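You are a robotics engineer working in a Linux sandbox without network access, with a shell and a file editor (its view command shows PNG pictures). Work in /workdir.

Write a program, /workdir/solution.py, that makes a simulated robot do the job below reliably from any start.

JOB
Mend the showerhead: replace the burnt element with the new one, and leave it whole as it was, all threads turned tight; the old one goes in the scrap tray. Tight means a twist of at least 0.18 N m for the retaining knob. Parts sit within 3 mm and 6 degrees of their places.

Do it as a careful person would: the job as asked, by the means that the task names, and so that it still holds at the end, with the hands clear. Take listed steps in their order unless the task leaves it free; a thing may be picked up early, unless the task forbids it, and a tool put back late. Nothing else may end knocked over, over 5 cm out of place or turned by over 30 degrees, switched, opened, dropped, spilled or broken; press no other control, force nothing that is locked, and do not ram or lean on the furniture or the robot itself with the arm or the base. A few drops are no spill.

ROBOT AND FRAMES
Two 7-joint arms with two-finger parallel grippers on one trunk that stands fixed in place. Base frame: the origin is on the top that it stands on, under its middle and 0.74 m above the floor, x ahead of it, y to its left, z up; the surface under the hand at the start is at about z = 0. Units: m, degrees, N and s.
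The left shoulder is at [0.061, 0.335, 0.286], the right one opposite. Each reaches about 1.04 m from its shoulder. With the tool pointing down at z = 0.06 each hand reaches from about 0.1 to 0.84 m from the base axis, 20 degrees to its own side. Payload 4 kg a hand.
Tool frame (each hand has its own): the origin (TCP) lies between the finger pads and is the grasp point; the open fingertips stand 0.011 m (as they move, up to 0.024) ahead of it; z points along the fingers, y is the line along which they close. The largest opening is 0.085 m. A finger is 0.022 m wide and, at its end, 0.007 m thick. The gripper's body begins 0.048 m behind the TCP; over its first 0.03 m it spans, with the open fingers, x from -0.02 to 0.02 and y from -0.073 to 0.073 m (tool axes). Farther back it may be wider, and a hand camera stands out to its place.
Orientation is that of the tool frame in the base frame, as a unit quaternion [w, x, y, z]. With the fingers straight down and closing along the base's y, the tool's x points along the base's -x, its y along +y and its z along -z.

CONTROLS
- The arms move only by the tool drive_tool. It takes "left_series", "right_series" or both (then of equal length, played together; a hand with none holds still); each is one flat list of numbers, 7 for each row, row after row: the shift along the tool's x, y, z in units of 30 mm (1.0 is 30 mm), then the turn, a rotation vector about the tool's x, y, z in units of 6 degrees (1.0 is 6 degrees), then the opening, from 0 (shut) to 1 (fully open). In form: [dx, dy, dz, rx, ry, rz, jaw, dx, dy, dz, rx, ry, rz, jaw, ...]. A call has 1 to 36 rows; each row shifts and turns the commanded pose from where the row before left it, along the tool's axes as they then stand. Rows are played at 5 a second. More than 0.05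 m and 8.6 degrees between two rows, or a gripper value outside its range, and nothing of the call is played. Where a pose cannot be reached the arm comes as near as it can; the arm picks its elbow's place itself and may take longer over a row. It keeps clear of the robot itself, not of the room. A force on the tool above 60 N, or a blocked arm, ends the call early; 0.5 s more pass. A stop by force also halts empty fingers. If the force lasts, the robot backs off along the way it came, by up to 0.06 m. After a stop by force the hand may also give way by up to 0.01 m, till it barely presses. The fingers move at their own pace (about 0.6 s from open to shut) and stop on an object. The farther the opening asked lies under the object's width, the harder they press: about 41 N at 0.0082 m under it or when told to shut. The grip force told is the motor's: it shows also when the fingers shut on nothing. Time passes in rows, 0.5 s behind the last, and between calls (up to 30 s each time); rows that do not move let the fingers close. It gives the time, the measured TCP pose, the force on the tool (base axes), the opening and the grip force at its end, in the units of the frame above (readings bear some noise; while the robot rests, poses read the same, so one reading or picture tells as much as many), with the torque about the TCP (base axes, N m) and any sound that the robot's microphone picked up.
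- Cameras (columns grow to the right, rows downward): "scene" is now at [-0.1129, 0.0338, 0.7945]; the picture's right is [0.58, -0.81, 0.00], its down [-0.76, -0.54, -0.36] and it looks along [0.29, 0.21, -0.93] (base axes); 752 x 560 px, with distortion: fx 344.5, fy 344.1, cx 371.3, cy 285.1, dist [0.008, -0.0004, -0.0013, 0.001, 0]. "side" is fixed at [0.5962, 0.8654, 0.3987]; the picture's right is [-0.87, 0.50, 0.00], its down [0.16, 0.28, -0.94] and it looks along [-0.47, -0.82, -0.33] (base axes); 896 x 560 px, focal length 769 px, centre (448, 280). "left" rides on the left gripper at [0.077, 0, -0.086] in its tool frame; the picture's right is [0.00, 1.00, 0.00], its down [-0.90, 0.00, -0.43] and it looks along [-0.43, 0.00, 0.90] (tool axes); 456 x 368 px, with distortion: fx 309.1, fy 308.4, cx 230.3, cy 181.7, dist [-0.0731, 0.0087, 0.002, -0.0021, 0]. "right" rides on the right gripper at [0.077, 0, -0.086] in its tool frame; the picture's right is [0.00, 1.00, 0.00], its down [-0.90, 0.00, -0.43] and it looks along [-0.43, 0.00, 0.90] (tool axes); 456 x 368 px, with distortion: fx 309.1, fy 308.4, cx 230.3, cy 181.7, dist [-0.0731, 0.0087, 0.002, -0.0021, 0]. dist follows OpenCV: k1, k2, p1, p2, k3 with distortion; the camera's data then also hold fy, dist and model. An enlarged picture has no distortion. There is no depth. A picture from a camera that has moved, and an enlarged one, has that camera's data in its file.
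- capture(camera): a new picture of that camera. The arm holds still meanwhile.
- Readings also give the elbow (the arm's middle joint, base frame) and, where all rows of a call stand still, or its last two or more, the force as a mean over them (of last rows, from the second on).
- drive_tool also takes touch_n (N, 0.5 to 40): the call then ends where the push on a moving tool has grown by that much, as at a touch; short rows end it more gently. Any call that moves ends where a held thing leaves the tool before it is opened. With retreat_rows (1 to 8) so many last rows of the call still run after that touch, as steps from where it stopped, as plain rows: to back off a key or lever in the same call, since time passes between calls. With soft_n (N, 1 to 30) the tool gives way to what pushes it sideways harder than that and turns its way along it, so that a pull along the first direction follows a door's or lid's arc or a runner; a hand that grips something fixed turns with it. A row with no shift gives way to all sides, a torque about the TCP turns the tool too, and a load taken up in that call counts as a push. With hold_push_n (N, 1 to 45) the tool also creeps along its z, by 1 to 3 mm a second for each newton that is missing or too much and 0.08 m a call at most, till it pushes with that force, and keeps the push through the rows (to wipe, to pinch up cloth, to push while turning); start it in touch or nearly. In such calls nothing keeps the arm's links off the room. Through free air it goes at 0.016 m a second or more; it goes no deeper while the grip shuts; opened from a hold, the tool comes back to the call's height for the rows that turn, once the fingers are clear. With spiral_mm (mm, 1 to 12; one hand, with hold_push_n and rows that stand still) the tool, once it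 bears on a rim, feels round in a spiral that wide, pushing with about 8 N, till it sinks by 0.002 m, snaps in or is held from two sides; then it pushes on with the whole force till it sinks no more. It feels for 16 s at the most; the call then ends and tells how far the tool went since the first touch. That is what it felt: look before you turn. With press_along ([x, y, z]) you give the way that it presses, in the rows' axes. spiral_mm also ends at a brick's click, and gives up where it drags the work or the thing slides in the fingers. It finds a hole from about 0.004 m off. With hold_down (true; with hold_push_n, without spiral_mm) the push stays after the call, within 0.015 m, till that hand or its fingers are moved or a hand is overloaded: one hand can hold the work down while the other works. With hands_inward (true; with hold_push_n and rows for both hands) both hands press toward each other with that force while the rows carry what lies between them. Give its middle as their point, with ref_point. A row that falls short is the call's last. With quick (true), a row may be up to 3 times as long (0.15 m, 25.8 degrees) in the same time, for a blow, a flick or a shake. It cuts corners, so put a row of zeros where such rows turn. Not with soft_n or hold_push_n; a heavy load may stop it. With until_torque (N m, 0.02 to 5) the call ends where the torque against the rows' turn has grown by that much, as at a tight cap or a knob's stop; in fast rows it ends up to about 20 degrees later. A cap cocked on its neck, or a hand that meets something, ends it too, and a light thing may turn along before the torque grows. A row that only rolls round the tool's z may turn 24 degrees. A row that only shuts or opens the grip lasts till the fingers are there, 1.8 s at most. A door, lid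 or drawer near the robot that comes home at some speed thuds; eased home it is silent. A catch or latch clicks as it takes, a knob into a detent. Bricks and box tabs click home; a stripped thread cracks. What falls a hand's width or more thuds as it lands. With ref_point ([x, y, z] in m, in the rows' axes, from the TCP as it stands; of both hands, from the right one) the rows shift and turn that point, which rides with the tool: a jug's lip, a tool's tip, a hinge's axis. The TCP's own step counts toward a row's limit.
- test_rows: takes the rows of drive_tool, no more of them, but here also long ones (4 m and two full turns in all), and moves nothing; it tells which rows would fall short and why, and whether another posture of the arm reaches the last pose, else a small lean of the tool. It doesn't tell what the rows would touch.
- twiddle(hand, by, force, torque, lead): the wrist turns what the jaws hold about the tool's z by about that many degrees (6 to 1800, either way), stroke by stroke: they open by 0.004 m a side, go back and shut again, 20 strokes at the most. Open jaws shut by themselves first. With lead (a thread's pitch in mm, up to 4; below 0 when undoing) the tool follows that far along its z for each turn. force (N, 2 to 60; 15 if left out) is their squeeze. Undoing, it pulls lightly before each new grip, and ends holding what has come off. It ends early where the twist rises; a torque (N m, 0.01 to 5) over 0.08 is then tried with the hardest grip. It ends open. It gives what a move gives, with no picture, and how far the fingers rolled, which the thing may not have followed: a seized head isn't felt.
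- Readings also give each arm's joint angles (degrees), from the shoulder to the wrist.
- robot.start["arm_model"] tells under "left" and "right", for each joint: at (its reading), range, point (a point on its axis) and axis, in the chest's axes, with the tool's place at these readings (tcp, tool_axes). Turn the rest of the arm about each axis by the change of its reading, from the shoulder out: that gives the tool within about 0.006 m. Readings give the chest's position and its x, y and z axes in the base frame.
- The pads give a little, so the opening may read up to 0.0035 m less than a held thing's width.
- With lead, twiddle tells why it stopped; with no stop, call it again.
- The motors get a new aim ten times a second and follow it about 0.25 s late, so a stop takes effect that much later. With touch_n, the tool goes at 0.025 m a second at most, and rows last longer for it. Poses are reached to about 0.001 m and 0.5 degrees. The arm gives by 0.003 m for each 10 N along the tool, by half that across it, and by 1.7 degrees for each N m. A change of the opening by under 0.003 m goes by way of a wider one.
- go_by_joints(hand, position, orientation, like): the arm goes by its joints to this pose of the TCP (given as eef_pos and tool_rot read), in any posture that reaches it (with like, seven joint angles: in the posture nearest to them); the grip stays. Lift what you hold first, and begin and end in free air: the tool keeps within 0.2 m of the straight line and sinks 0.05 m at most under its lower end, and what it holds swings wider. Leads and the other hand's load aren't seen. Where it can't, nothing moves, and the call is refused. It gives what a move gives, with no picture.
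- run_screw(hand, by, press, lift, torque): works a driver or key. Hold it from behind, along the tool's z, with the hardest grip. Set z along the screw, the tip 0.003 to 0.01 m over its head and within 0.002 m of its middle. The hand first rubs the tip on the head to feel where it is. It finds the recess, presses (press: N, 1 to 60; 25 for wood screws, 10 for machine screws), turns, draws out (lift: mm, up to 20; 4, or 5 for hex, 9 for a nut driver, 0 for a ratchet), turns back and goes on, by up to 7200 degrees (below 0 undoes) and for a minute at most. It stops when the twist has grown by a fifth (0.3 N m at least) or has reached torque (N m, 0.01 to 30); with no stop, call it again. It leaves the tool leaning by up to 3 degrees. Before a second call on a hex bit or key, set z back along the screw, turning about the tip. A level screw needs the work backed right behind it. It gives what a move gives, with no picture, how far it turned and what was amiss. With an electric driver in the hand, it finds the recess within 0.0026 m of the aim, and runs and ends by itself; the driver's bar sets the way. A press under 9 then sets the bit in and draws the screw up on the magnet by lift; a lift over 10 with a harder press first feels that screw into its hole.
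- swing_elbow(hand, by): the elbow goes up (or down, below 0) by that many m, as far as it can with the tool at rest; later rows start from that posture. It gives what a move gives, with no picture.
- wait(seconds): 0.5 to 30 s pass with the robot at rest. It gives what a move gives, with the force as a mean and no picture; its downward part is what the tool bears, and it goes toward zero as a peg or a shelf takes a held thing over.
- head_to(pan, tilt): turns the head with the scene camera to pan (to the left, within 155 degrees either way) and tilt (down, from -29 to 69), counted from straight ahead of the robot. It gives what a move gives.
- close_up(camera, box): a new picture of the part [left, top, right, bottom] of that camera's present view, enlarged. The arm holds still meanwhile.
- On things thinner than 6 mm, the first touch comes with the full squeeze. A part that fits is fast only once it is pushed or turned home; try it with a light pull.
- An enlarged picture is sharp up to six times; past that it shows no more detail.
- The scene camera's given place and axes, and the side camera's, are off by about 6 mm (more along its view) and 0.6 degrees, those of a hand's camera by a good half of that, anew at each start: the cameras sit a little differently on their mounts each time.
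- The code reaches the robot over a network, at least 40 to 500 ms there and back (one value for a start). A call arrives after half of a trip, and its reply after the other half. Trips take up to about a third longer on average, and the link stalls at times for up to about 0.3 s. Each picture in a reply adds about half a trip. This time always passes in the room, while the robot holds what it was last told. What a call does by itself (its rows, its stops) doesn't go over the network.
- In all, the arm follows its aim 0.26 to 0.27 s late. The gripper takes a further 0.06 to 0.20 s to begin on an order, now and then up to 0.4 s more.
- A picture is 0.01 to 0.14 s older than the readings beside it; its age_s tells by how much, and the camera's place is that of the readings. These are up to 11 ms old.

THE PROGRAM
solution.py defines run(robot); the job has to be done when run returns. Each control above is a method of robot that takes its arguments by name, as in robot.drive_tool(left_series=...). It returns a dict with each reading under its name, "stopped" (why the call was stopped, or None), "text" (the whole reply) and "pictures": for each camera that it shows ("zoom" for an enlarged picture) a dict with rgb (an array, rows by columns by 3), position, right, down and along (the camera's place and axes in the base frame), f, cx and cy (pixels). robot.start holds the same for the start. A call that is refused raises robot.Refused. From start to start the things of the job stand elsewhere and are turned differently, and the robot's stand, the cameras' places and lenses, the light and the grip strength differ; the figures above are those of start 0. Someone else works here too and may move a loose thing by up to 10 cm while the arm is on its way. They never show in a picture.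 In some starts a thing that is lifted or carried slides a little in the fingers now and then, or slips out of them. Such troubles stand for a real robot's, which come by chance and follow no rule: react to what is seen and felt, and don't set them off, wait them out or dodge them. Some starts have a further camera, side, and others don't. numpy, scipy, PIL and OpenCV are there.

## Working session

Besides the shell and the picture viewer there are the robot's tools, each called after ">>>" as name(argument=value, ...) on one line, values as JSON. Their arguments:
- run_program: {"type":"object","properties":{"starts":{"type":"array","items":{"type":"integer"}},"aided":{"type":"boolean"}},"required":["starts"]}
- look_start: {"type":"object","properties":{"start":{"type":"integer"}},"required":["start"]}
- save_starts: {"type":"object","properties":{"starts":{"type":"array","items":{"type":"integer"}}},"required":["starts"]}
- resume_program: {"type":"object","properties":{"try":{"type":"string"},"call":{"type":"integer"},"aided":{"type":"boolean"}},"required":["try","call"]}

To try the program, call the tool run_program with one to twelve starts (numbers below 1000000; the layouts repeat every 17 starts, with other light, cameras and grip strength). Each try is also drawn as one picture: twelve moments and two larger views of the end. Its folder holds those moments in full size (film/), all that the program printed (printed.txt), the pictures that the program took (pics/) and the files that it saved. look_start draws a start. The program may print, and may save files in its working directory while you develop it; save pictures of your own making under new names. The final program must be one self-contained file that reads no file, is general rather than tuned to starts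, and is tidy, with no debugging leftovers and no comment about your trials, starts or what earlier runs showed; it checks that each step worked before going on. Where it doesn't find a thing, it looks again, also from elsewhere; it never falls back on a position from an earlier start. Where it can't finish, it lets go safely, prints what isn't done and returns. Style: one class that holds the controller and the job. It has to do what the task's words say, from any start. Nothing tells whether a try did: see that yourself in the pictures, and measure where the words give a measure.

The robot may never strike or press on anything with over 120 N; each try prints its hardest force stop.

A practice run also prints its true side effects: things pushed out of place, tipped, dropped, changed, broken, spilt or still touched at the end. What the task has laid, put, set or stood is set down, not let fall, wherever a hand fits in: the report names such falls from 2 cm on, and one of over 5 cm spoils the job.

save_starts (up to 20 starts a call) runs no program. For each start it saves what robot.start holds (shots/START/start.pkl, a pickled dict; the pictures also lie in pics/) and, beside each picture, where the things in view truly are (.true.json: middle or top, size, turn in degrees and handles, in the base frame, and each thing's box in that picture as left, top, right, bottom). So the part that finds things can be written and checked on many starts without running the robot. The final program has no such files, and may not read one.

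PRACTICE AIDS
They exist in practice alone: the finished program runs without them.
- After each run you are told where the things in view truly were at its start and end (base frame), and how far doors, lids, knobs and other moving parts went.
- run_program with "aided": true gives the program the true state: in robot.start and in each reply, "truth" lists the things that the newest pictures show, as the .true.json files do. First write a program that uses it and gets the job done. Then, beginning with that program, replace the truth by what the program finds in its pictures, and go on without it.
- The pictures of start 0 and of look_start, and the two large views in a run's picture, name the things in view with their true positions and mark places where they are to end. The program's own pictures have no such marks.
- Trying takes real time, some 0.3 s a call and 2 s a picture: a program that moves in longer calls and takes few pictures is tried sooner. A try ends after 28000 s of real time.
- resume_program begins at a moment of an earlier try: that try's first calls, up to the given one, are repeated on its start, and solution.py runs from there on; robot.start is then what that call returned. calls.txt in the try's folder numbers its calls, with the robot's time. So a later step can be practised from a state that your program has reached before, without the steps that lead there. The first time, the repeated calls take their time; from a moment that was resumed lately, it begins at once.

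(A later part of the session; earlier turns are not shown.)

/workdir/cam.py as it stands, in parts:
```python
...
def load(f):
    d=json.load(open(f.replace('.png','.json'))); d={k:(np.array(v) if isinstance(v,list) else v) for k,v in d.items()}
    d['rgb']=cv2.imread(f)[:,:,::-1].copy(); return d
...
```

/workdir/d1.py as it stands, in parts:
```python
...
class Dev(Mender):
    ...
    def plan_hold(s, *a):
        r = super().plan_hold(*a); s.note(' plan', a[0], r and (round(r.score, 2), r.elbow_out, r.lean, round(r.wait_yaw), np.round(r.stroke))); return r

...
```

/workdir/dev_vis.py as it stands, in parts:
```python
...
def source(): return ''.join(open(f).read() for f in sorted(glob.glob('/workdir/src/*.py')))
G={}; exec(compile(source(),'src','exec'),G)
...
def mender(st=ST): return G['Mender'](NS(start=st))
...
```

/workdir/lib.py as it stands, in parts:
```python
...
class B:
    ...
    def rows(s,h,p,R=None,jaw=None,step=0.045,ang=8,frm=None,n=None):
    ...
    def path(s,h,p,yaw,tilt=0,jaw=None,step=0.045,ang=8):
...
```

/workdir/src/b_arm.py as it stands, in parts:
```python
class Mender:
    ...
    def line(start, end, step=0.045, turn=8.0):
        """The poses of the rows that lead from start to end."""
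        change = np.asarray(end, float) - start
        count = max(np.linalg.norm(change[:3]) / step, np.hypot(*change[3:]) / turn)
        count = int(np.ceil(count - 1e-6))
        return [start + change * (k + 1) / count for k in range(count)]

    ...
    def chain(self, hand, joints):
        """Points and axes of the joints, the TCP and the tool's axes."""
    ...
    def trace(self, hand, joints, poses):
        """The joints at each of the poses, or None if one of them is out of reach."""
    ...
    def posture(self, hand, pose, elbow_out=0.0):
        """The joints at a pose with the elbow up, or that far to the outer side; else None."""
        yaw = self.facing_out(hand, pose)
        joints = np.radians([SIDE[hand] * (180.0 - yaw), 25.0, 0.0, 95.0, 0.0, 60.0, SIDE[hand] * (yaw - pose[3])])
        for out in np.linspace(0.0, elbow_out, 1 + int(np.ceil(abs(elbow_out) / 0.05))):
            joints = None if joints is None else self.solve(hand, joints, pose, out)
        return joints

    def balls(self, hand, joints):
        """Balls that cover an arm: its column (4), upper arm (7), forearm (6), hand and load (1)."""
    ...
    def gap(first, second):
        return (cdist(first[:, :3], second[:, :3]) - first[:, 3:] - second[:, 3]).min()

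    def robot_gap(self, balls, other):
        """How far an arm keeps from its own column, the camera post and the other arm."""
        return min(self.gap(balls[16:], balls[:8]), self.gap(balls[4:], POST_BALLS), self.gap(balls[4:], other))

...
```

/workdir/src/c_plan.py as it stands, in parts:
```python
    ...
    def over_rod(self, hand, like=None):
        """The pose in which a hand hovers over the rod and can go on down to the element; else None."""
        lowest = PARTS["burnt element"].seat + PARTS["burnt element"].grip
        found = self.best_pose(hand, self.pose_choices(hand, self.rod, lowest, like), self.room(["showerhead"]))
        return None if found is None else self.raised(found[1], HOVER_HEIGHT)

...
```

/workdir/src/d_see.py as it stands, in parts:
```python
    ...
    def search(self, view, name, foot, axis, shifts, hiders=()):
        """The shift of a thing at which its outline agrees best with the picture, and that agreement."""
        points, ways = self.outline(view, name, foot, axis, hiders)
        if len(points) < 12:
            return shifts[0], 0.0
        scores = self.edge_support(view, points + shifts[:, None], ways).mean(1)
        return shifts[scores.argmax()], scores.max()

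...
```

```bash
cd /workdir; for n in 41 43 44 46 47 49; do echo == $n; grep " K " runs/021_start$n/log.txt | cut -c11-; done
cat > t23.py <<'EOF'
from dev_vis import *
import re,collections
from scipy.spatial.distance import cdist
m=mender(); rows=[]; why=collections.Counter()
for f in sorted(glob.glob('runs/021_start*/probes.pkl')):
    out,m.arms=pickle.load(open(f,'rb'))
    for hand,q,qo,start,poses,text in out:
        k=re.search(r'\(row (\d+): ([^;]*); short by ([\d.]+) m and ([\d.]+)',text)
        why[k and k[2]]+=1
        last=int(k[1])-1 if k else 36
        if last<5: continue
        a=start; path=[]
        for p in poses[:4]: path+=m.line(a,p); a=p
        qs=m.trace(hand,q,path+poses[4:last])
        if not qs: why['mine none']+=1; continue
        b=m.balls(hand,qs[-1]); o=m.balls(G['OTHER'][hand],qo)
        def g(x,y):
            d=cdist(x[:,:3],y[:,:3])-x[:,3:]-y[:,3]; i,j=np.unravel_index(d.argmin(),d.shape); return d.min(),i,j
        rows.append((k and k[2],hand,poses[last-1],g(b[16:],b[:8]),g(b[4:],G['POST_BALLS']),g(b[4:],o),qs[-1],qo,m.arms,min(m.robot_gap(m.balls(hand,x),o) for x in qs)))
print(why); pickle.dump(rows,open('v/probes.pkl','wb'))
for w in why:
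    R=[r for r in rows if r[0]==w]
    if not R: continue
    gs=np.array([r[-1] for r in R]); print(w,len(R),np.percentile(gs,[0,10,50,75,90,100]))
    for r in sorted(R,key=lambda r:-r[-1])[:14]: print('    ',r[1][0],r[2],*[f'({x[0]:.3f} {x[1]} {x[2]})' for x in r[3:6]])
EOF
python t23.py
```

```text
== 41
 K initial -0.0
 K variant 1 True 4.0 20.0 19.0 [0.08, 'w', -0.17] 0.1
 K variant 2 True 3.0 20.0 20.0 [0.34, 'w', -0.09] 0.0
 K variant 3 True 7.0 21.0 21.0 [0.37, 0.4, 0.18, 0.38, 'w', 0.32] 0.0
 K variant 4 True 5.0 19.0 19.0 [0.18, 'w', 0.13] 0.2
 K variant 2 True 6.0 19.0 19.0 [0.29, 'w', -0.03] 0.1
 K variant 3 True 4.0 19.0 20.0 [0.28, 0.44, 0.2, 0.36, 'w', 0.35] 0.1
== 43
 K initial -0.0
 K variant 1 True 13.0 19.0 19.0 [0.32, 'w', 0.29] 0.0
 K variant 2 True 2.0 18.0 18.0 [0.32, 'w', 0.24] 0.1
 K variant 3 True 2.0 18.0 18.0 [0.33, 0.39, 0.25, 0.44, 'w', 0.33] 0.0
 K variant 4 True 2.0 18.0 19.0 [0.21, 'w', 0.0] 0.0
 K variant 2 True 3.0 18.0 18.0 [0.33, 'w', 0.33] 0.1
 K variant 3 True 5.0 18.0 19.0 [0.36, 0.44, 0.15, 0.38, 'w', 0.09] 0.0
== 44
 K initial -0.0
 K variant 1 True 13.0 19.0 19.0 [0.33, 'w', 0.14] 0.1
 K variant 2 True 3.0 19.0 18.0 [0.37, 'w', -0.02] 0.0
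 K variant 3 True 5.0 19.0 20.0 [0.25, 0.34, 0.18, 0.42, 'w', 0.37] 0.1
 K variant 4 True 2.0 18.0 17.0 [0.3, 'w', 0.22] 0.0
 K variant 2 True 5.0 19.0 19.0 [0.28, 'w', 0.2] 0.1
 K variant 3 True 6.0 20.0 20.0 [0.39, 0.35, 0.15, 0.34, 'w', 0.19] 0.1
== 46
 K initial -0.0
 K variant 1 True 17.0 24.0 24.0 [0.27, 'w', 0.1] 0.0
 K variant 2 True 6.0 24.0 23.0 [0.39, 'w', 0.27] 0.1
 K variant 3 True 6.0 23.0 23.0 [0.34, 0.52, 0.3, 0.46, 'w', 0.52] 0.0
 K variant 4 True 6.0 24.0 24.0 [0.36, 'w', 0.2] 0.1
 K variant 2 True 5.0 23.0 23.0 [0.46, 'w', 0.29] 0.2
 K variant 3 True 6.0 24.0 25.0 [0.32, 0.53, 0.25, 0.61, 'w', 0.43] 0.1
== 47
 K initial -0.0
 K variant 1 True 14.0 20.0 21.0 [0.31, 'w', 0.3] 0.1
 K variant 2 True 3.0 19.0 19.0 [0.36, 'w', 0.05] 0.0
 K variant 3 True 3.0 18.0 18.0 [0.37, 0.4, 0.27, 0.42, 'w', 0.09] 0.0
 K variant 4 True 4.0 19.0 19.0 [0.26, 'w', 0.12] 0.0
 K variant 2 True 5.0 19.0 19.0 [0.3, 'w', 0.1] 0.0
 K variant 3 True 4.0 19.0 19.0 [0.39, 0.33, 0.23, 0.37, 'w', 0.1] 0.0
== 49
 K initial -0.0
 K variant 1 True 7.0 22.0 23.0 [0.57, 'w', 0.15] 0.1
 K variant 2 True 6.0 25.0 25.0 [0.61, 'w', 0.33] 0.0
 K variant 3 True 6.0 25.0 25.0 [0.27, 0.54, 0.42, 0.3, 'w', 0.21] 0.0
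 K variant 4 True 5.0 25.0 25.0 [0.4, 'w', 0.28] 0.0
 K variant 2 True 6.0 26.0 25.0 [0.54, 'w', 0.27] 0.1
 K variant 3 True 5.0 26.0 25.0 [0.31, 0.55, 0.47, 0.24, 'w', 0.06] 0.1
Counter({"the arm would meet the robot's body": 336, 'the arm would meet the other arm': 212, 'mine none': 130, 'joint 4 at its end (1 is at the shoulder)': 115, None: 39, 'joint 4, 7 at its end (1 is at the shoulder)': 11, 'joint 6 at its end (1 is at the shoulder)': 6, 'the arm is stretched': 1})
the arm would meet the other arm 210 [-0.0598 -0.022  -0.0011  0.0056  0.0144  0.0208]
     r [  0.1535   0.2217   0.25   226.602   20.    ] (0.285 0 7) (0.133 10 11) (0.021 18 4)
     r [  0.1621   0.2212   0.2    188.0468  20.    ] (0.309 0 7) (0.092 8 11) (0.021 18 4)
     r [  0.1498   0.2186   0.25   234.9612   0.    ] (0.337 9 7) (0.171 6 12) (0.019 18 4)
     l [  0.1151  -0.1978   0.25   173.4945   0.    ] (0.324 15 7) (0.148 7 12) (0.019 17 4)
     l [  0.1565  -0.2242   0.25   122.2265   0.    ] (0.339 9 7) (0.172 6 12) (0.019 17 4)
     r [  0.1579   0.2256   0.25   207.3938   0.    ] (0.343 14 7) (0.159 6 12) (0.019 18 4)
     l [  0.1082  -0.1954   0.25   -19.0498  20.    ] (0.308 12 7) (0.165 23 7) (0.018 18 4)
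     r [  0.1881   0.266    0.25   258.556    0.    ] (0.357 9 7) (0.169 5 10) (0.018 18 4)
     r [  0.1272   0.2035   0.25   195.6213   0.    ] (0.328 15 7) (0.156 7 12) (0.018 18 4)
     l [  0.1467  -0.2236   0.15   118.2272 -20.    ] (0.334 9 7) (0.146 5 9) (0.018 17 3)
     r [  0.1386   0.2104   0.25   201.4604   0.    ] (0.333 14 7) (0.157 6 12) (0.018 18 4)
     l [  0.1961  -0.2694   0.25   -46.5521 -20.    ] (0.318 0 7) (0.194 23 6) (0.017 18 4)
     l [  0.1801  -0.2414   0.25   -28.9851 -20.    ] (0.314 0 7) (0.171 9 11) (0.017 18 4)
     l [  0.1777  -0.2488   0.25   134.367    0.    ] (0.355 9 7) (0.163 6 11) (0.017 17 4)
the arm would meet the robot's body 299 [-0.0442 -0.0235 -0.0048  0.0045  0.014   0.0231]
     l [  0.1845  -0.2878   0.03   100.3417  20.    ] (0.276 0 7) (0.157 5 10) (0.023 17 1)
     r [  0.1407   0.2503   0.1    196.599  -20.    ] (0.359 0 7) (0.162 5 9) (0.019 18 2)
     l [  0.1786  -0.2609   0.06   106.3193 -20.    ] (0.367 9 7) (0.127 4 7) (0.019 17 1)
     r [  0.1461   0.2388   0.1    210.5368 -20.    ] (0.363 14 7) (0.159 4 8) (0.019 18 2)
     r [  0.0778   0.2061   0.15   177.4861 -20.    ] (0.304 0 7) (0.139 15 1) (0.019 18 3)
     l [  0.1828  -0.2691   0.1    130.9131  20.    ] (0.280 0 7) (0.103 6 11) (0.018 17 2)
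     r [  0.1693   0.2472   0.03   254.6631 -20.    ] (0.371 9 7) (0.128 4 7) (0.018 18 1)
     r [  0.1679   0.2551   0.15   400.6946   0.    ] (0.331 13 7) (0.185 23 5) (0.018 17 3)
     r [  0.1272   0.2172   0.03   377.6031   0.    ] (0.296 0 7) (0.129 23 1) (0.018 17 1)
     l [  0.1539  -0.2381   0.15   123.3572   0.    ] (0.328 0 7) (0.154 5 10) (0.017 17 3)
     r [  0.169    0.2567   0.06   236.4449   0.    ] (0.329 0 7) (0.141 5 9) (0.017 18 1)
     r [  0.1566   0.2411   0.03   217.3637   0.    ] (0.314 0 7) (0.126 5 9) (0.017 18 1)
     l [  0.1301  -0.2192   0.15   -40.9213   0.    ] (0.311 12 7) (0.135 23 5) (0.017 18 3)
     r [  0.1137   0.2103   0.1    367.86     0.    ] (0.298 0 7) (0.138 16 1) (0.017 24 4)
None 38 [-0.0265 -0.0133 -0.0081  0.0002  0.0047  0.0209]
     l [  0.028   -0.0152   0.25   164.699  -20.    ] (0.212 6 5) (0.021 13 5) (0.183 17 4)
     l [  0.0187  -0.0351   0.25   148.0192 -20.    ] (0.235 6 5) (0.021 14 5) (0.146 24 5)
     l [  0.0273  -0.0179   0.25   131.6449   0.    ] (0.220 0 7) (0.009 21 7) (0.166 23 4)
     r [  0.0285  -0.0132   0.25   199.6359   0.    ] (0.188 5 4) (0.006 21 7) (0.220 18 4)
     l [  0.0183   0.0356   0.25   170.4288   0.    ] (0.166 6 4) (0.004 21 7) (0.240 17 4)
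     l [  0.0294  -0.0082   0.25   195.682    0.    ] (0.200 13 6) (0.003 21 7) (0.195 17 4)
     l [  0.0238  -0.0265   0.25   107.058  -20.    ] (0.225 9 7) (0.003 13 5) (0.107 23 4)
     r [  0.0133  -0.0415   0.25   271.1134  20.    ] (0.134 0 7) (0.002 14 5) (0.248 23 4)
     r [  0.0279   0.0157   0.25   175.553    0.    ] (0.213 5 5) (0.001 21 7) (0.187 18 4)
     r [  0.0185  -0.0354   0.25   280.8738   0.    ] (0.171 9 5) (0.000 16 6) (0.203 23 4)
     l [  0.0245   0.0251   0.25   185.0723   0.    ] (0.176 6 4) (-0.001 21 7) (0.228 17 4)
     l [  0.0249  -0.0242   0.25    94.9032 -20.    ] (0.221 9 7) (-0.001 13 5) (0.105 23 4)
     r [  0.0156   0.039    0.25   226.3728   0.    ] (0.232 0 7) (-0.001 21 7) (0.147 23 4)
     r [  0.0198  -0.0335   0.25   167.8141   0.    ] (0.171 5 4) (-0.002 21 7) (0.237 18 4)
```

```bash
cd /workdir && cat > t24.py <<'EOF'
from dev_vis import *
from scipy.spatial.distance import cdist
from scipy import optimize
import collections
m=mender(); rows=[r for r in pickle.load(open('v/probes.pkl','rb')) if r[0] and 'meet' in r[0]]
D=[]
for r in rows:
    m.arms=r[8]; h=r[1]; pts,_,tcp,tool=m.chain(h,r[6]); b=m.balls(h,r[6]); o=m.balls(G['OTHER'][h],r[7])
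    D.append((r[0][-5:],tcp,tool,b,o,r))
c=collections.defaultdict(list)
for w,tcp,tool,b,o,r in D:
    k=int(np.argmin([x[0] for x in r[3:6]])); c[w,('own','post','other')[k],r[3+k][1]+(16,4,4)[k],r[3+k][2]].append(r[3+k][0])
for k in sorted(c): print(k,len(c[k]),np.round([min(c[k]),np.median(c[k]),max(c[k])],3))
import matplotlib; matplotlib.use('Agg')
EOF
python t24.py 2>&1 | grep -v Trace | head -70
```

```text
(' body', 'other', 16, 4) 1 [-0.014 -0.014 -0.014]
(' body', 'other', 16, 5) 9 [-0.021 -0.006  0.013]
(' body', 'other', 16, 6) 2 [-0.004 -0.     0.003]
(' body', 'other', 17, 1) 1 [0.007 0.007 0.007]
(' body', 'other', 19, 1) 3 [0.012 0.012 0.016]
(' body', 'other', 19, 2) 1 [0.014 0.014 0.014]
(' body', 'other', 21, 1) 13 [0.009 0.015 0.023]
(' body', 'other', 21, 2) 4 [0.01  0.013 0.018]
(' body', 'other', 21, 3) 2 [0.017 0.017 0.018]
(' body', 'other', 21, 4) 1 [0.01 0.01 0.01]
(' body', 'other', 22, 1) 8 [0.01  0.016 0.018]
(' body', 'other', 22, 2) 6 [0.01  0.016 0.019]
(' body', 'other', 22, 3) 3 [0.016 0.017 0.019]
(' body', 'other', 25, 2) 6 [0.001 0.004 0.009]
(' body', 'other', 25, 3) 4 [0.002 0.005 0.007]
(' body', 'other', 27, 1) 10 [-0.007 -0.001  0.009]
(' body', 'other', 27, 2) 18 [-0.015 -0.007 -0.   ]
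(' body', 'other', 27, 3) 5 [-0.003 -0.002  0.001]
(' body', 'other', 28, 3) 3 [0.007 0.009 0.015]
(' body', 'other', 28, 4) 8 [0.001 0.01  0.017]
(' body', 'other', 29, 3) 5 [0.004 0.008 0.012]
(' body', 'other', 29, 4) 4 [0.009 0.011 0.015]
(' body', 'other', 30, 4) 5 [-0.002 -0.001  0.015]
(' body', 'other', 31, 4) 5 [-0.     0.008  0.011]
(' body', 'own', 19, 4) 1 [0.002 0.002 0.002]
(' body', 'own', 20, 4) 1 [-0.013 -0.013 -0.013]
(' body', 'own', 21, 4) 15 [-0.014 -0.003  0.007]
(' body', 'own', 22, 4) 24 [-0.018 -0.004  0.004]
(' body', 'own', 25, 4) 4 [-0.019 -0.01  -0.004]
(' body', 'own', 27, 4) 1 [-0.017 -0.017 -0.017]
(' body', 'own', 27, 5) 1 [-0.023 -0.023 -0.023]
(' body', 'post', 10, 11) 1 [0.002 0.002 0.002]
(' body', 'post', 11, 11) 1 [0.01 0.01 0.01]
(' body', 'post', 15, 11) 1 [-0.017 -0.017 -0.017]
(' body', 'post', 16, 11) 2 [-0.018 -0.015 -0.013]
(' body', 'post', 17, 0) 1 [-0.012 -0.012 -0.012]
(' body', 'post', 17, 1) 10 [-0.044 -0.024 -0.016]
(' body', 'post', 17, 3) 1 [0.002 0.002 0.002]
(' body', 'post', 17, 4) 1 [-0.005 -0.005 -0.005]
(' body', 'post', 18, 1) 5 [-0.03  -0.021 -0.015]
(' body', 'post', 18, 3) 2 [0.002 0.002 0.002]
(' body', 'post', 18, 5) 1 [0.004 0.004 0.004]
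(' body', 'post', 19, 1) 14 [-0.029 -0.021 -0.005]
(' body', 'post', 19, 4) 1 [0.005 0.005 0.005]
(' body', 'post', 20, 1) 10 [-0.026 -0.021 -0.007]
(' body', 'post', 20, 4) 2 [-0.014 -0.012 -0.011]
(' body', 'post', 21, 1) 5 [-0.024 -0.022 -0.021]
(' body', 'post', 21, 4) 3 [-0.004  0.005  0.007]
(' body', 'post', 21, 5) 3 [-0.006 -0.002  0.003]
(' body', 'post', 21, 6) 1 [0.009 0.009 0.009]
(' body', 'post', 22, 1) 6 [-0.028 -0.016 -0.007]
(' body', 'post', 22, 5) 8 [-0.006  0.003  0.007]
(' body', 'post', 22, 6) 3 [-0.008 -0.001  0.003]
(' body', 'post', 23, 1) 3 [-0.027 -0.024 -0.024]
(' body', 'post', 25, 1) 2 [-0.033 -0.027 -0.022]
(' body', 'post', 25, 3) 1 [-0.008 -0.008 -0.008]
(' body', 'post', 25, 4) 1 [-0.013 -0.013 -0.013]
(' body', 'post', 25, 5) 6 [-0.015 -0.012 -0.012]
(' body', 'post', 27, 1) 1 [-0.022 -0.022 -0.022]
(' body', 'post', 27, 3) 1 [-0.017 -0.017 -0.017]
(' body', 'post', 27, 4) 7 [-0.025 -0.022 -0.013]
(' body', 'post', 27, 5) 6 [-0.026 -0.02  -0.007]
(' body', 'post', 27, 6) 4 [-0.024 -0.018 -0.016]
(' body', 'post', 27, 7) 6 [-0.024 -0.02  -0.012]
(' body', 'post', 28, 6) 1 [-0.007 -0.007 -0.007]
(' body', 'post', 29, 4) 1 [-0.014 -0.014 -0.014]
(' body', 'post', 29, 6) 1 [-0. -0. -0.]
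(' body', 'post', 29, 8) 2 [-0.011 -0.009 -0.008]
('r arm', 'other', 15, 5) 1 [-0.026 -0.026 -0.026]
('r arm', 'other', 16, 4) 4 [-0.009 -0.009  0.001]
```

```bash
cd /workdir && python t24.py 2>&1 | grep "r arm" ; cat > /tmp/y.py <<'EOF'
import sys; sys.path.insert(0,'/workdir')
from dev_vis import *
def variant(kind):
    G={}; exec(source(),G); M=G['Mender']; PB=G['POST_BALLS']
    mg=np.zeros(33)
    if kind==1: mg[:]=.018
    if kind==2: mg[16:32]=[.011,.006,.006,.014,.014,.02,.02,0,0,.007,0,.005,.014,.014,.012,.01]
    def robot_gap(self,balls,other):
        wide=balls+np.outer(mg,[0,0,0,1])
        return min(self.gap(balls[16:], balls[:8]), self.gap(balls[4:], PB), self.gap(balls[4:], other), self.gap(wide[4:],other[:6]) if len(other)!=len(PB) else 1)
    M.robot_gap=robot_gap; return G
for n in (17,22,26,30,33,32,39):
  for kind in (0,1,2):
    G=variant(kind); m=G['Mender'](NS(start=pickle.load(open(f'shots/{n%17}/start.pkl','rb')))); m.__dict__.update(pickle.load(open(f'v/map{n}.pkl','rb')))
    print(n,kind,m.rod,end=' ')
    for h in('left','right'):
        hv=m.over_rod(h); j=None if hv is None else m.posture(h,hv); p=None if j is None else m.plan_hold(h,j,hv)
        print(h,p and (round(p.score,2),p.elbow_out,p.lean,round(p.wait_yaw),round(p.stroke[1]-p.stroke[0])),end=' ')
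    print()
EOF
python /tmp/y.py
```

```text
('r arm', 'other', 15, 5) 1 [-0.026 -0.026 -0.026]
('r arm', 'other', 16, 4) 4 [-0.009 -0.009  0.001]
('r arm', 'other', 16, 5) 15 [-0.021 -0.012  0.004]
('r arm', 'other', 16, 6) 7 [-0.035 -0.018  0.016]
('r arm', 'other', 16, 7) 3 [-0.003 -0.001 -0.   ]
('r arm', 'other', 16, 8) 4 [-0.016 -0.011 -0.008]
('r arm', 'other', 19, 1) 1 [0.016 0.016 0.016]
('r arm', 'other', 20, 4) 2 [0.007 0.007 0.008]
('r arm', 'other', 21, 1) 1 [0.013 0.013 0.013]
('r arm', 'other', 21, 3) 2 [0.018 0.019 0.02 ]
('r arm', 'other', 21, 4) 24 [-0.007  0.01   0.019]
('r arm', 'other', 22, 4) 23 [0.005 0.015 0.021]
('r arm', 'other', 25, 2) 1 [-0.006 -0.006 -0.006]
('r arm', 'other', 25, 4) 20 [-0.006  0.     0.008]
('r arm', 'other', 25, 5) 6 [-0.019 -0.012 -0.004]
('r arm', 'other', 27, 2) 1 [0.001 0.001 0.001]
('r arm', 'other', 27, 3) 5 [-0.004 -0.002 -0.002]
('r arm', 'other', 27, 4) 29 [-0.023 -0.005  0.002]
('r arm', 'other', 27, 5) 17 [-0.06  -0.027 -0.   ]
('r arm', 'other', 28, 4) 11 [-0.006  0.002  0.015]
('r arm', 'other', 28, 5) 4 [-0.027 -0.014 -0.001]
('r arm', 'other', 28, 6) 2 [-0.003 -0.003 -0.003]
('r arm', 'other', 29, 3) 1 [0.006 0.006 0.006]
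('r arm', 'other', 29, 4) 13 [-0.004  0.003  0.013]
('r arm', 'other', 29, 5) 4 [-0.021 -0.004  0.01 ]
('r arm', 'other', 29, 6) 3 [-0.031 -0.014 -0.006]
('r arm', 'other', 30, 4) 1 [-0.001 -0.001 -0.001]
('r arm', 'other', 30, 5) 2 [-0.002 -0.001 -0.001]
('r arm', 'other', 30, 6) 1 [0.003 0.003 0.003]
('r arm', 'other', 31, 4) 2 [-0.003 -0.002 -0.001]
17 0 [0.1208 0.1944] left None right (2.24, 0.22, 25.0, 168, 108) 
17 1 [0.1208 0.1944] left None right None 
17 2 [0.1208 0.1944] left None right None 
22 0 [0.1209 0.1715] left None right (3.79, 0.17, 36.0, 195, 192) 
22 1 [0.1209 0.1715] left None right (3.02, 0.22, 36.0, 195, 132) 
22 2 [0.1209 0.1715] left None right (3.19, 0.17, 36.0, 111, 132) 
26 0 [0.0585 0.1247] left None right (4.4, 0.0, 36.0, 226, 240) 
26 1 [0.0585 0.1247] left None right (4.29, 0.0, 36.0, 310, 240) 
26 2 [0.0585 0.1247] left None right (4.4, 0.0, 36.0, 226, 240) 
30 0 [0.1864 0.1596] left None right (4.25, 0.1, 36.0, 212, 240) 
30 1 [0.1864 0.1596] left None right (4.14, 0.1, 36.0, 212, 240) 
30 2 [0.1864 0.1596] left None right (4.22, 0.1, 36.0, 212, 240) 
33 0 [0.1706 0.1899] left None right (3.91, 0.17, 36.0, 214, 240) 
33 1 [0.1706 0.1899] left None right (3.53, 0.22, 36.0, 214, 156) 
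33 2 [0.1706 0.1899] left None right (3.61, 0.22, 36.0, 214, 156) 
32 0 [0.1391 0.095 ] left (4.36, 0.0, 30.0, 57, 240) right (4.42, 0.0, 36.0, 239, 240) 
32 1 [0.1391 0.095 ] left (4.36, 0.0, 30.0, 57, 240) right (4.42, 0.0, 36.0, 239, 240) 
32 2 [0.1391 0.095 ] left (4.36, 0.0, 30.0, 57, 240) right (4.42, 0.0, 36.0, 239, 240) 
39 0 [0.1148 0.1699] left None right (3.74, 0.22, 36.0, 208, 180) 
39 1 [0.1148 0.1699] left None right (2.96, 0.22, 36.0, 196, 132) 
39 2 [0.1148 0.1699] left None right (3.17, 0.17, 36.0, 112, 132) 
```

```bash
cd /workdir && cat > t25.py <<'EOF'
import re,sys,glob
for f in sorted(glob.glob(f'runs/{sys.argv[1]}_start*/log.txt')):
    out=[]; g=None
    for l in open(f):
        m=re.match(r' *\d+ +([\d.]+)  grasp \w+ ([a-z ]+) \[.*?\] \[(.*?)\]',l)
        if m: g=(float(m[1]),m[2],[float(x) for x in m[3].split()])
        m=re.match(r' *\d+ +([\d.]+)  held ([a-z ]+) \[(.*?)\] (\S+)(?: err \[(.*?)\])?',l)
        if m:
            v=[float(x) for x in m[3].split()]; e=[float(x) for x in m[5].split()] if m[5] else [0,0,0]
            out.append(f"{m[2][:2]}:{v[2]-g[2][2]+e[2]:+.0f}"+(f"/t{m[4]}" if abs(float(m[4]))>1 else ''))
        if 'LOST' in l or 'NOSEE' in l or 'NOHELD' in l or 'NOT' in l or 'TROUBLE' in l: out.append('<'+' '.join(l.split()[2:4])+'>')
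    print(f[5:16],*out)
EOF
python t25.py 019; python t25.py 017 | cut -c1-260
```

```text
019_start41 kn:+0 ro:+0 st:+0 ch:+0 ne:-0 ch:+0 st:+0 st:+0 ro:+1 kn:+1
019_start42 kn:-1 ro:+1 st:-0 ch:+0 ne:+1 ch:+0 st:+0 ro:+1 kn:+0
019_start43 <NOSEE rose> kn:-0 ro:+1 st:-0 ch:-0 ne:+0 ch:-0 st:+0 ro:-0 kn:+1
019_start44 kn:-1 ro:+0 st:-0 ch:-0 ne:+2 ch:+0 st:+1 ro:+0 kn:+0
019_start45 kn:-1 ro:-1 st:-0 ch:+0 ne:-0 ch:+0 st:-1 ro:-0 kn:-0
019_start46 kn:-0 ro:+1 st:+1 ch:+1/t-1.4 ne:+1 ch:-0 st:-1 ro:-0 kn:+0
019_start47 kn:-1 ro:+0 st:+0 ch:+0 ne:+0/t-15.0 ne:+1 ch:-0 st:+1 ro:-0 kn:+1
019_start48 kn:-1 ro:-0 st:+1 ch:-0 ne:+0 ch:+0 st:-0 st:+0 ro:+1 kn:+0
019_start49 kn:-1 ro:-1 st:-0 ch:+0 <TROUBLE the> <TROUBLE the> <TROUBLE the> <TROUBLE the> <TROUBLE the> <TROUBLE the> <TROUBLE the> <TROUBLE the> <TROUBLE the> <TROUBLE the> <TROUBLE the>
019_start50 kn:+1 ro:+0 st:+0 ch:-0 ne:+1/t15.0 ne:+1 ch:+1 st:-0 ro:+0 kn:-0
019_start51 kn:+2 ro:+1 st:+0 ch:+0 ne:-2/t-15.0 ne:+1 ch:-0 st:-0 ro:+0 ro:+1 kn:+1
019_start56 kn:-1 <LOST right> <LOST right> <TROUBLE the> ro:-1 st:+0 ch:+0 <LOST right> <TROUBLE the> ne:+10 ne:-1 ch:-0 ch:+0 st:+0 st:+1 st:+0 ro:+5 ro:+5 kn:-0
017_start17 kn:-6 ro:+0 st:-0 ch:-0 <TROUBLE the> <TROUBLE the> <TROUBLE the> <TROUBLE the>
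017_start18 kn:-8 ro:-0 st:+0 ch:+0 bu:+8 ne:-0 <TROUBLE the> <NOSEE chamber> ch:-0 st:+0 ro:+0 kn:-0
017_start19 kn:-7 ro:+0 st:+0 ch:-0 bu:+8 ne:+1 ch:-0 st:+1 ro:+0 kn:+0 <TROUBLE the>
017_start20 kn:-8 ro:-0 st:-0 ch:+0 bu:+1 ne:-0 ch:+0 st:+1 ro:+1 kn:-0 <TROUBLE the>
017_start21 <NOSEE rose> <TROUBLE the> <TROUBLE the> <TROUBLE the> <TROUBLE the>
017_start22 kn:-6 ro:+1 st:+1 ch:-0 bu:+1 ne:+4 ne:+3 ne:+4 ne:+4 <TROUBLE the> ne:+4 ne:+4 ne:+4 ne:+4 <TROUBLE the> ne:+4 ne:+3 ne:+4 ne:+4 <TROUBLE the> ne:+3 ne:+4 ne:+3 ne:+4 <TROUBLE the> ne:+3 ne:+4 ne:+4 ne:+4 <TROUBLE the>
017_start23 <NOHELD knob> ro:-1 st:+0 ch:+0 bu:+1/t4.4 bu:-0/t4.4 ne:+2/t-30.0 ne:-0 ch:+0 st:+0 ro:+0 kn:+0
017_start24 kn:-7/t-2.4 ro:-0 st:+1 ch:+0 bu:+4 <NOSEE body> ne:-0 ch:+1 st:+1 ro:-0 kn:+1
017_start25 kn:-7 ro:+1 st:-0 ch:-0 bu:+0 ne:+1 ne:+1 ch:+1 st:+1 ro:+1 kn:-0 <TROUBLE the>
017_start26 kn:-7 ro:+0 st:+3 ch:-0 bu:+4 ne:+1 ch:-0 st:+1 ro:+5 kn:-0 <TROUBLE the> kn:+1 <TROUBLE the>
017_start27 kn:-6 ro:+0 st:+0 ch:-0 bu:+3 ne:+3 ne:+3/t-2.0 ch:+0 st:+0 ro:+1 kn:-0 <TROUBLE the> kn:+0 <TROUBLE the> kn:+0/t-3.2 <LOST right> <TROUBLE the>
017_start28 kn:-2 ro:-0 st:+1 ch:-0 bu:-0 ne:+0 ch:-1 st:+1 ro:+0 kn:+1/t-3.6 <TROUBLE the> kn:-0/t-3.6 <TROUBLE the> kn:+3/t-3.6 <TROUBLE the> kn:+6/t-3.6 <TROUBLE the> kn:+9/t-3.6
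```

```bash
cd /workdir && wc -l src/*.py
```

```text
  143 src/a_head.py
  316 src/b_arm.py
  172 src/c_plan.py
  244 src/d_see.py
  227 src/e_find.py
  204 src/f_look.py
  286 src/g_handle.py
  211 src/h_job.py
 1803 total
```

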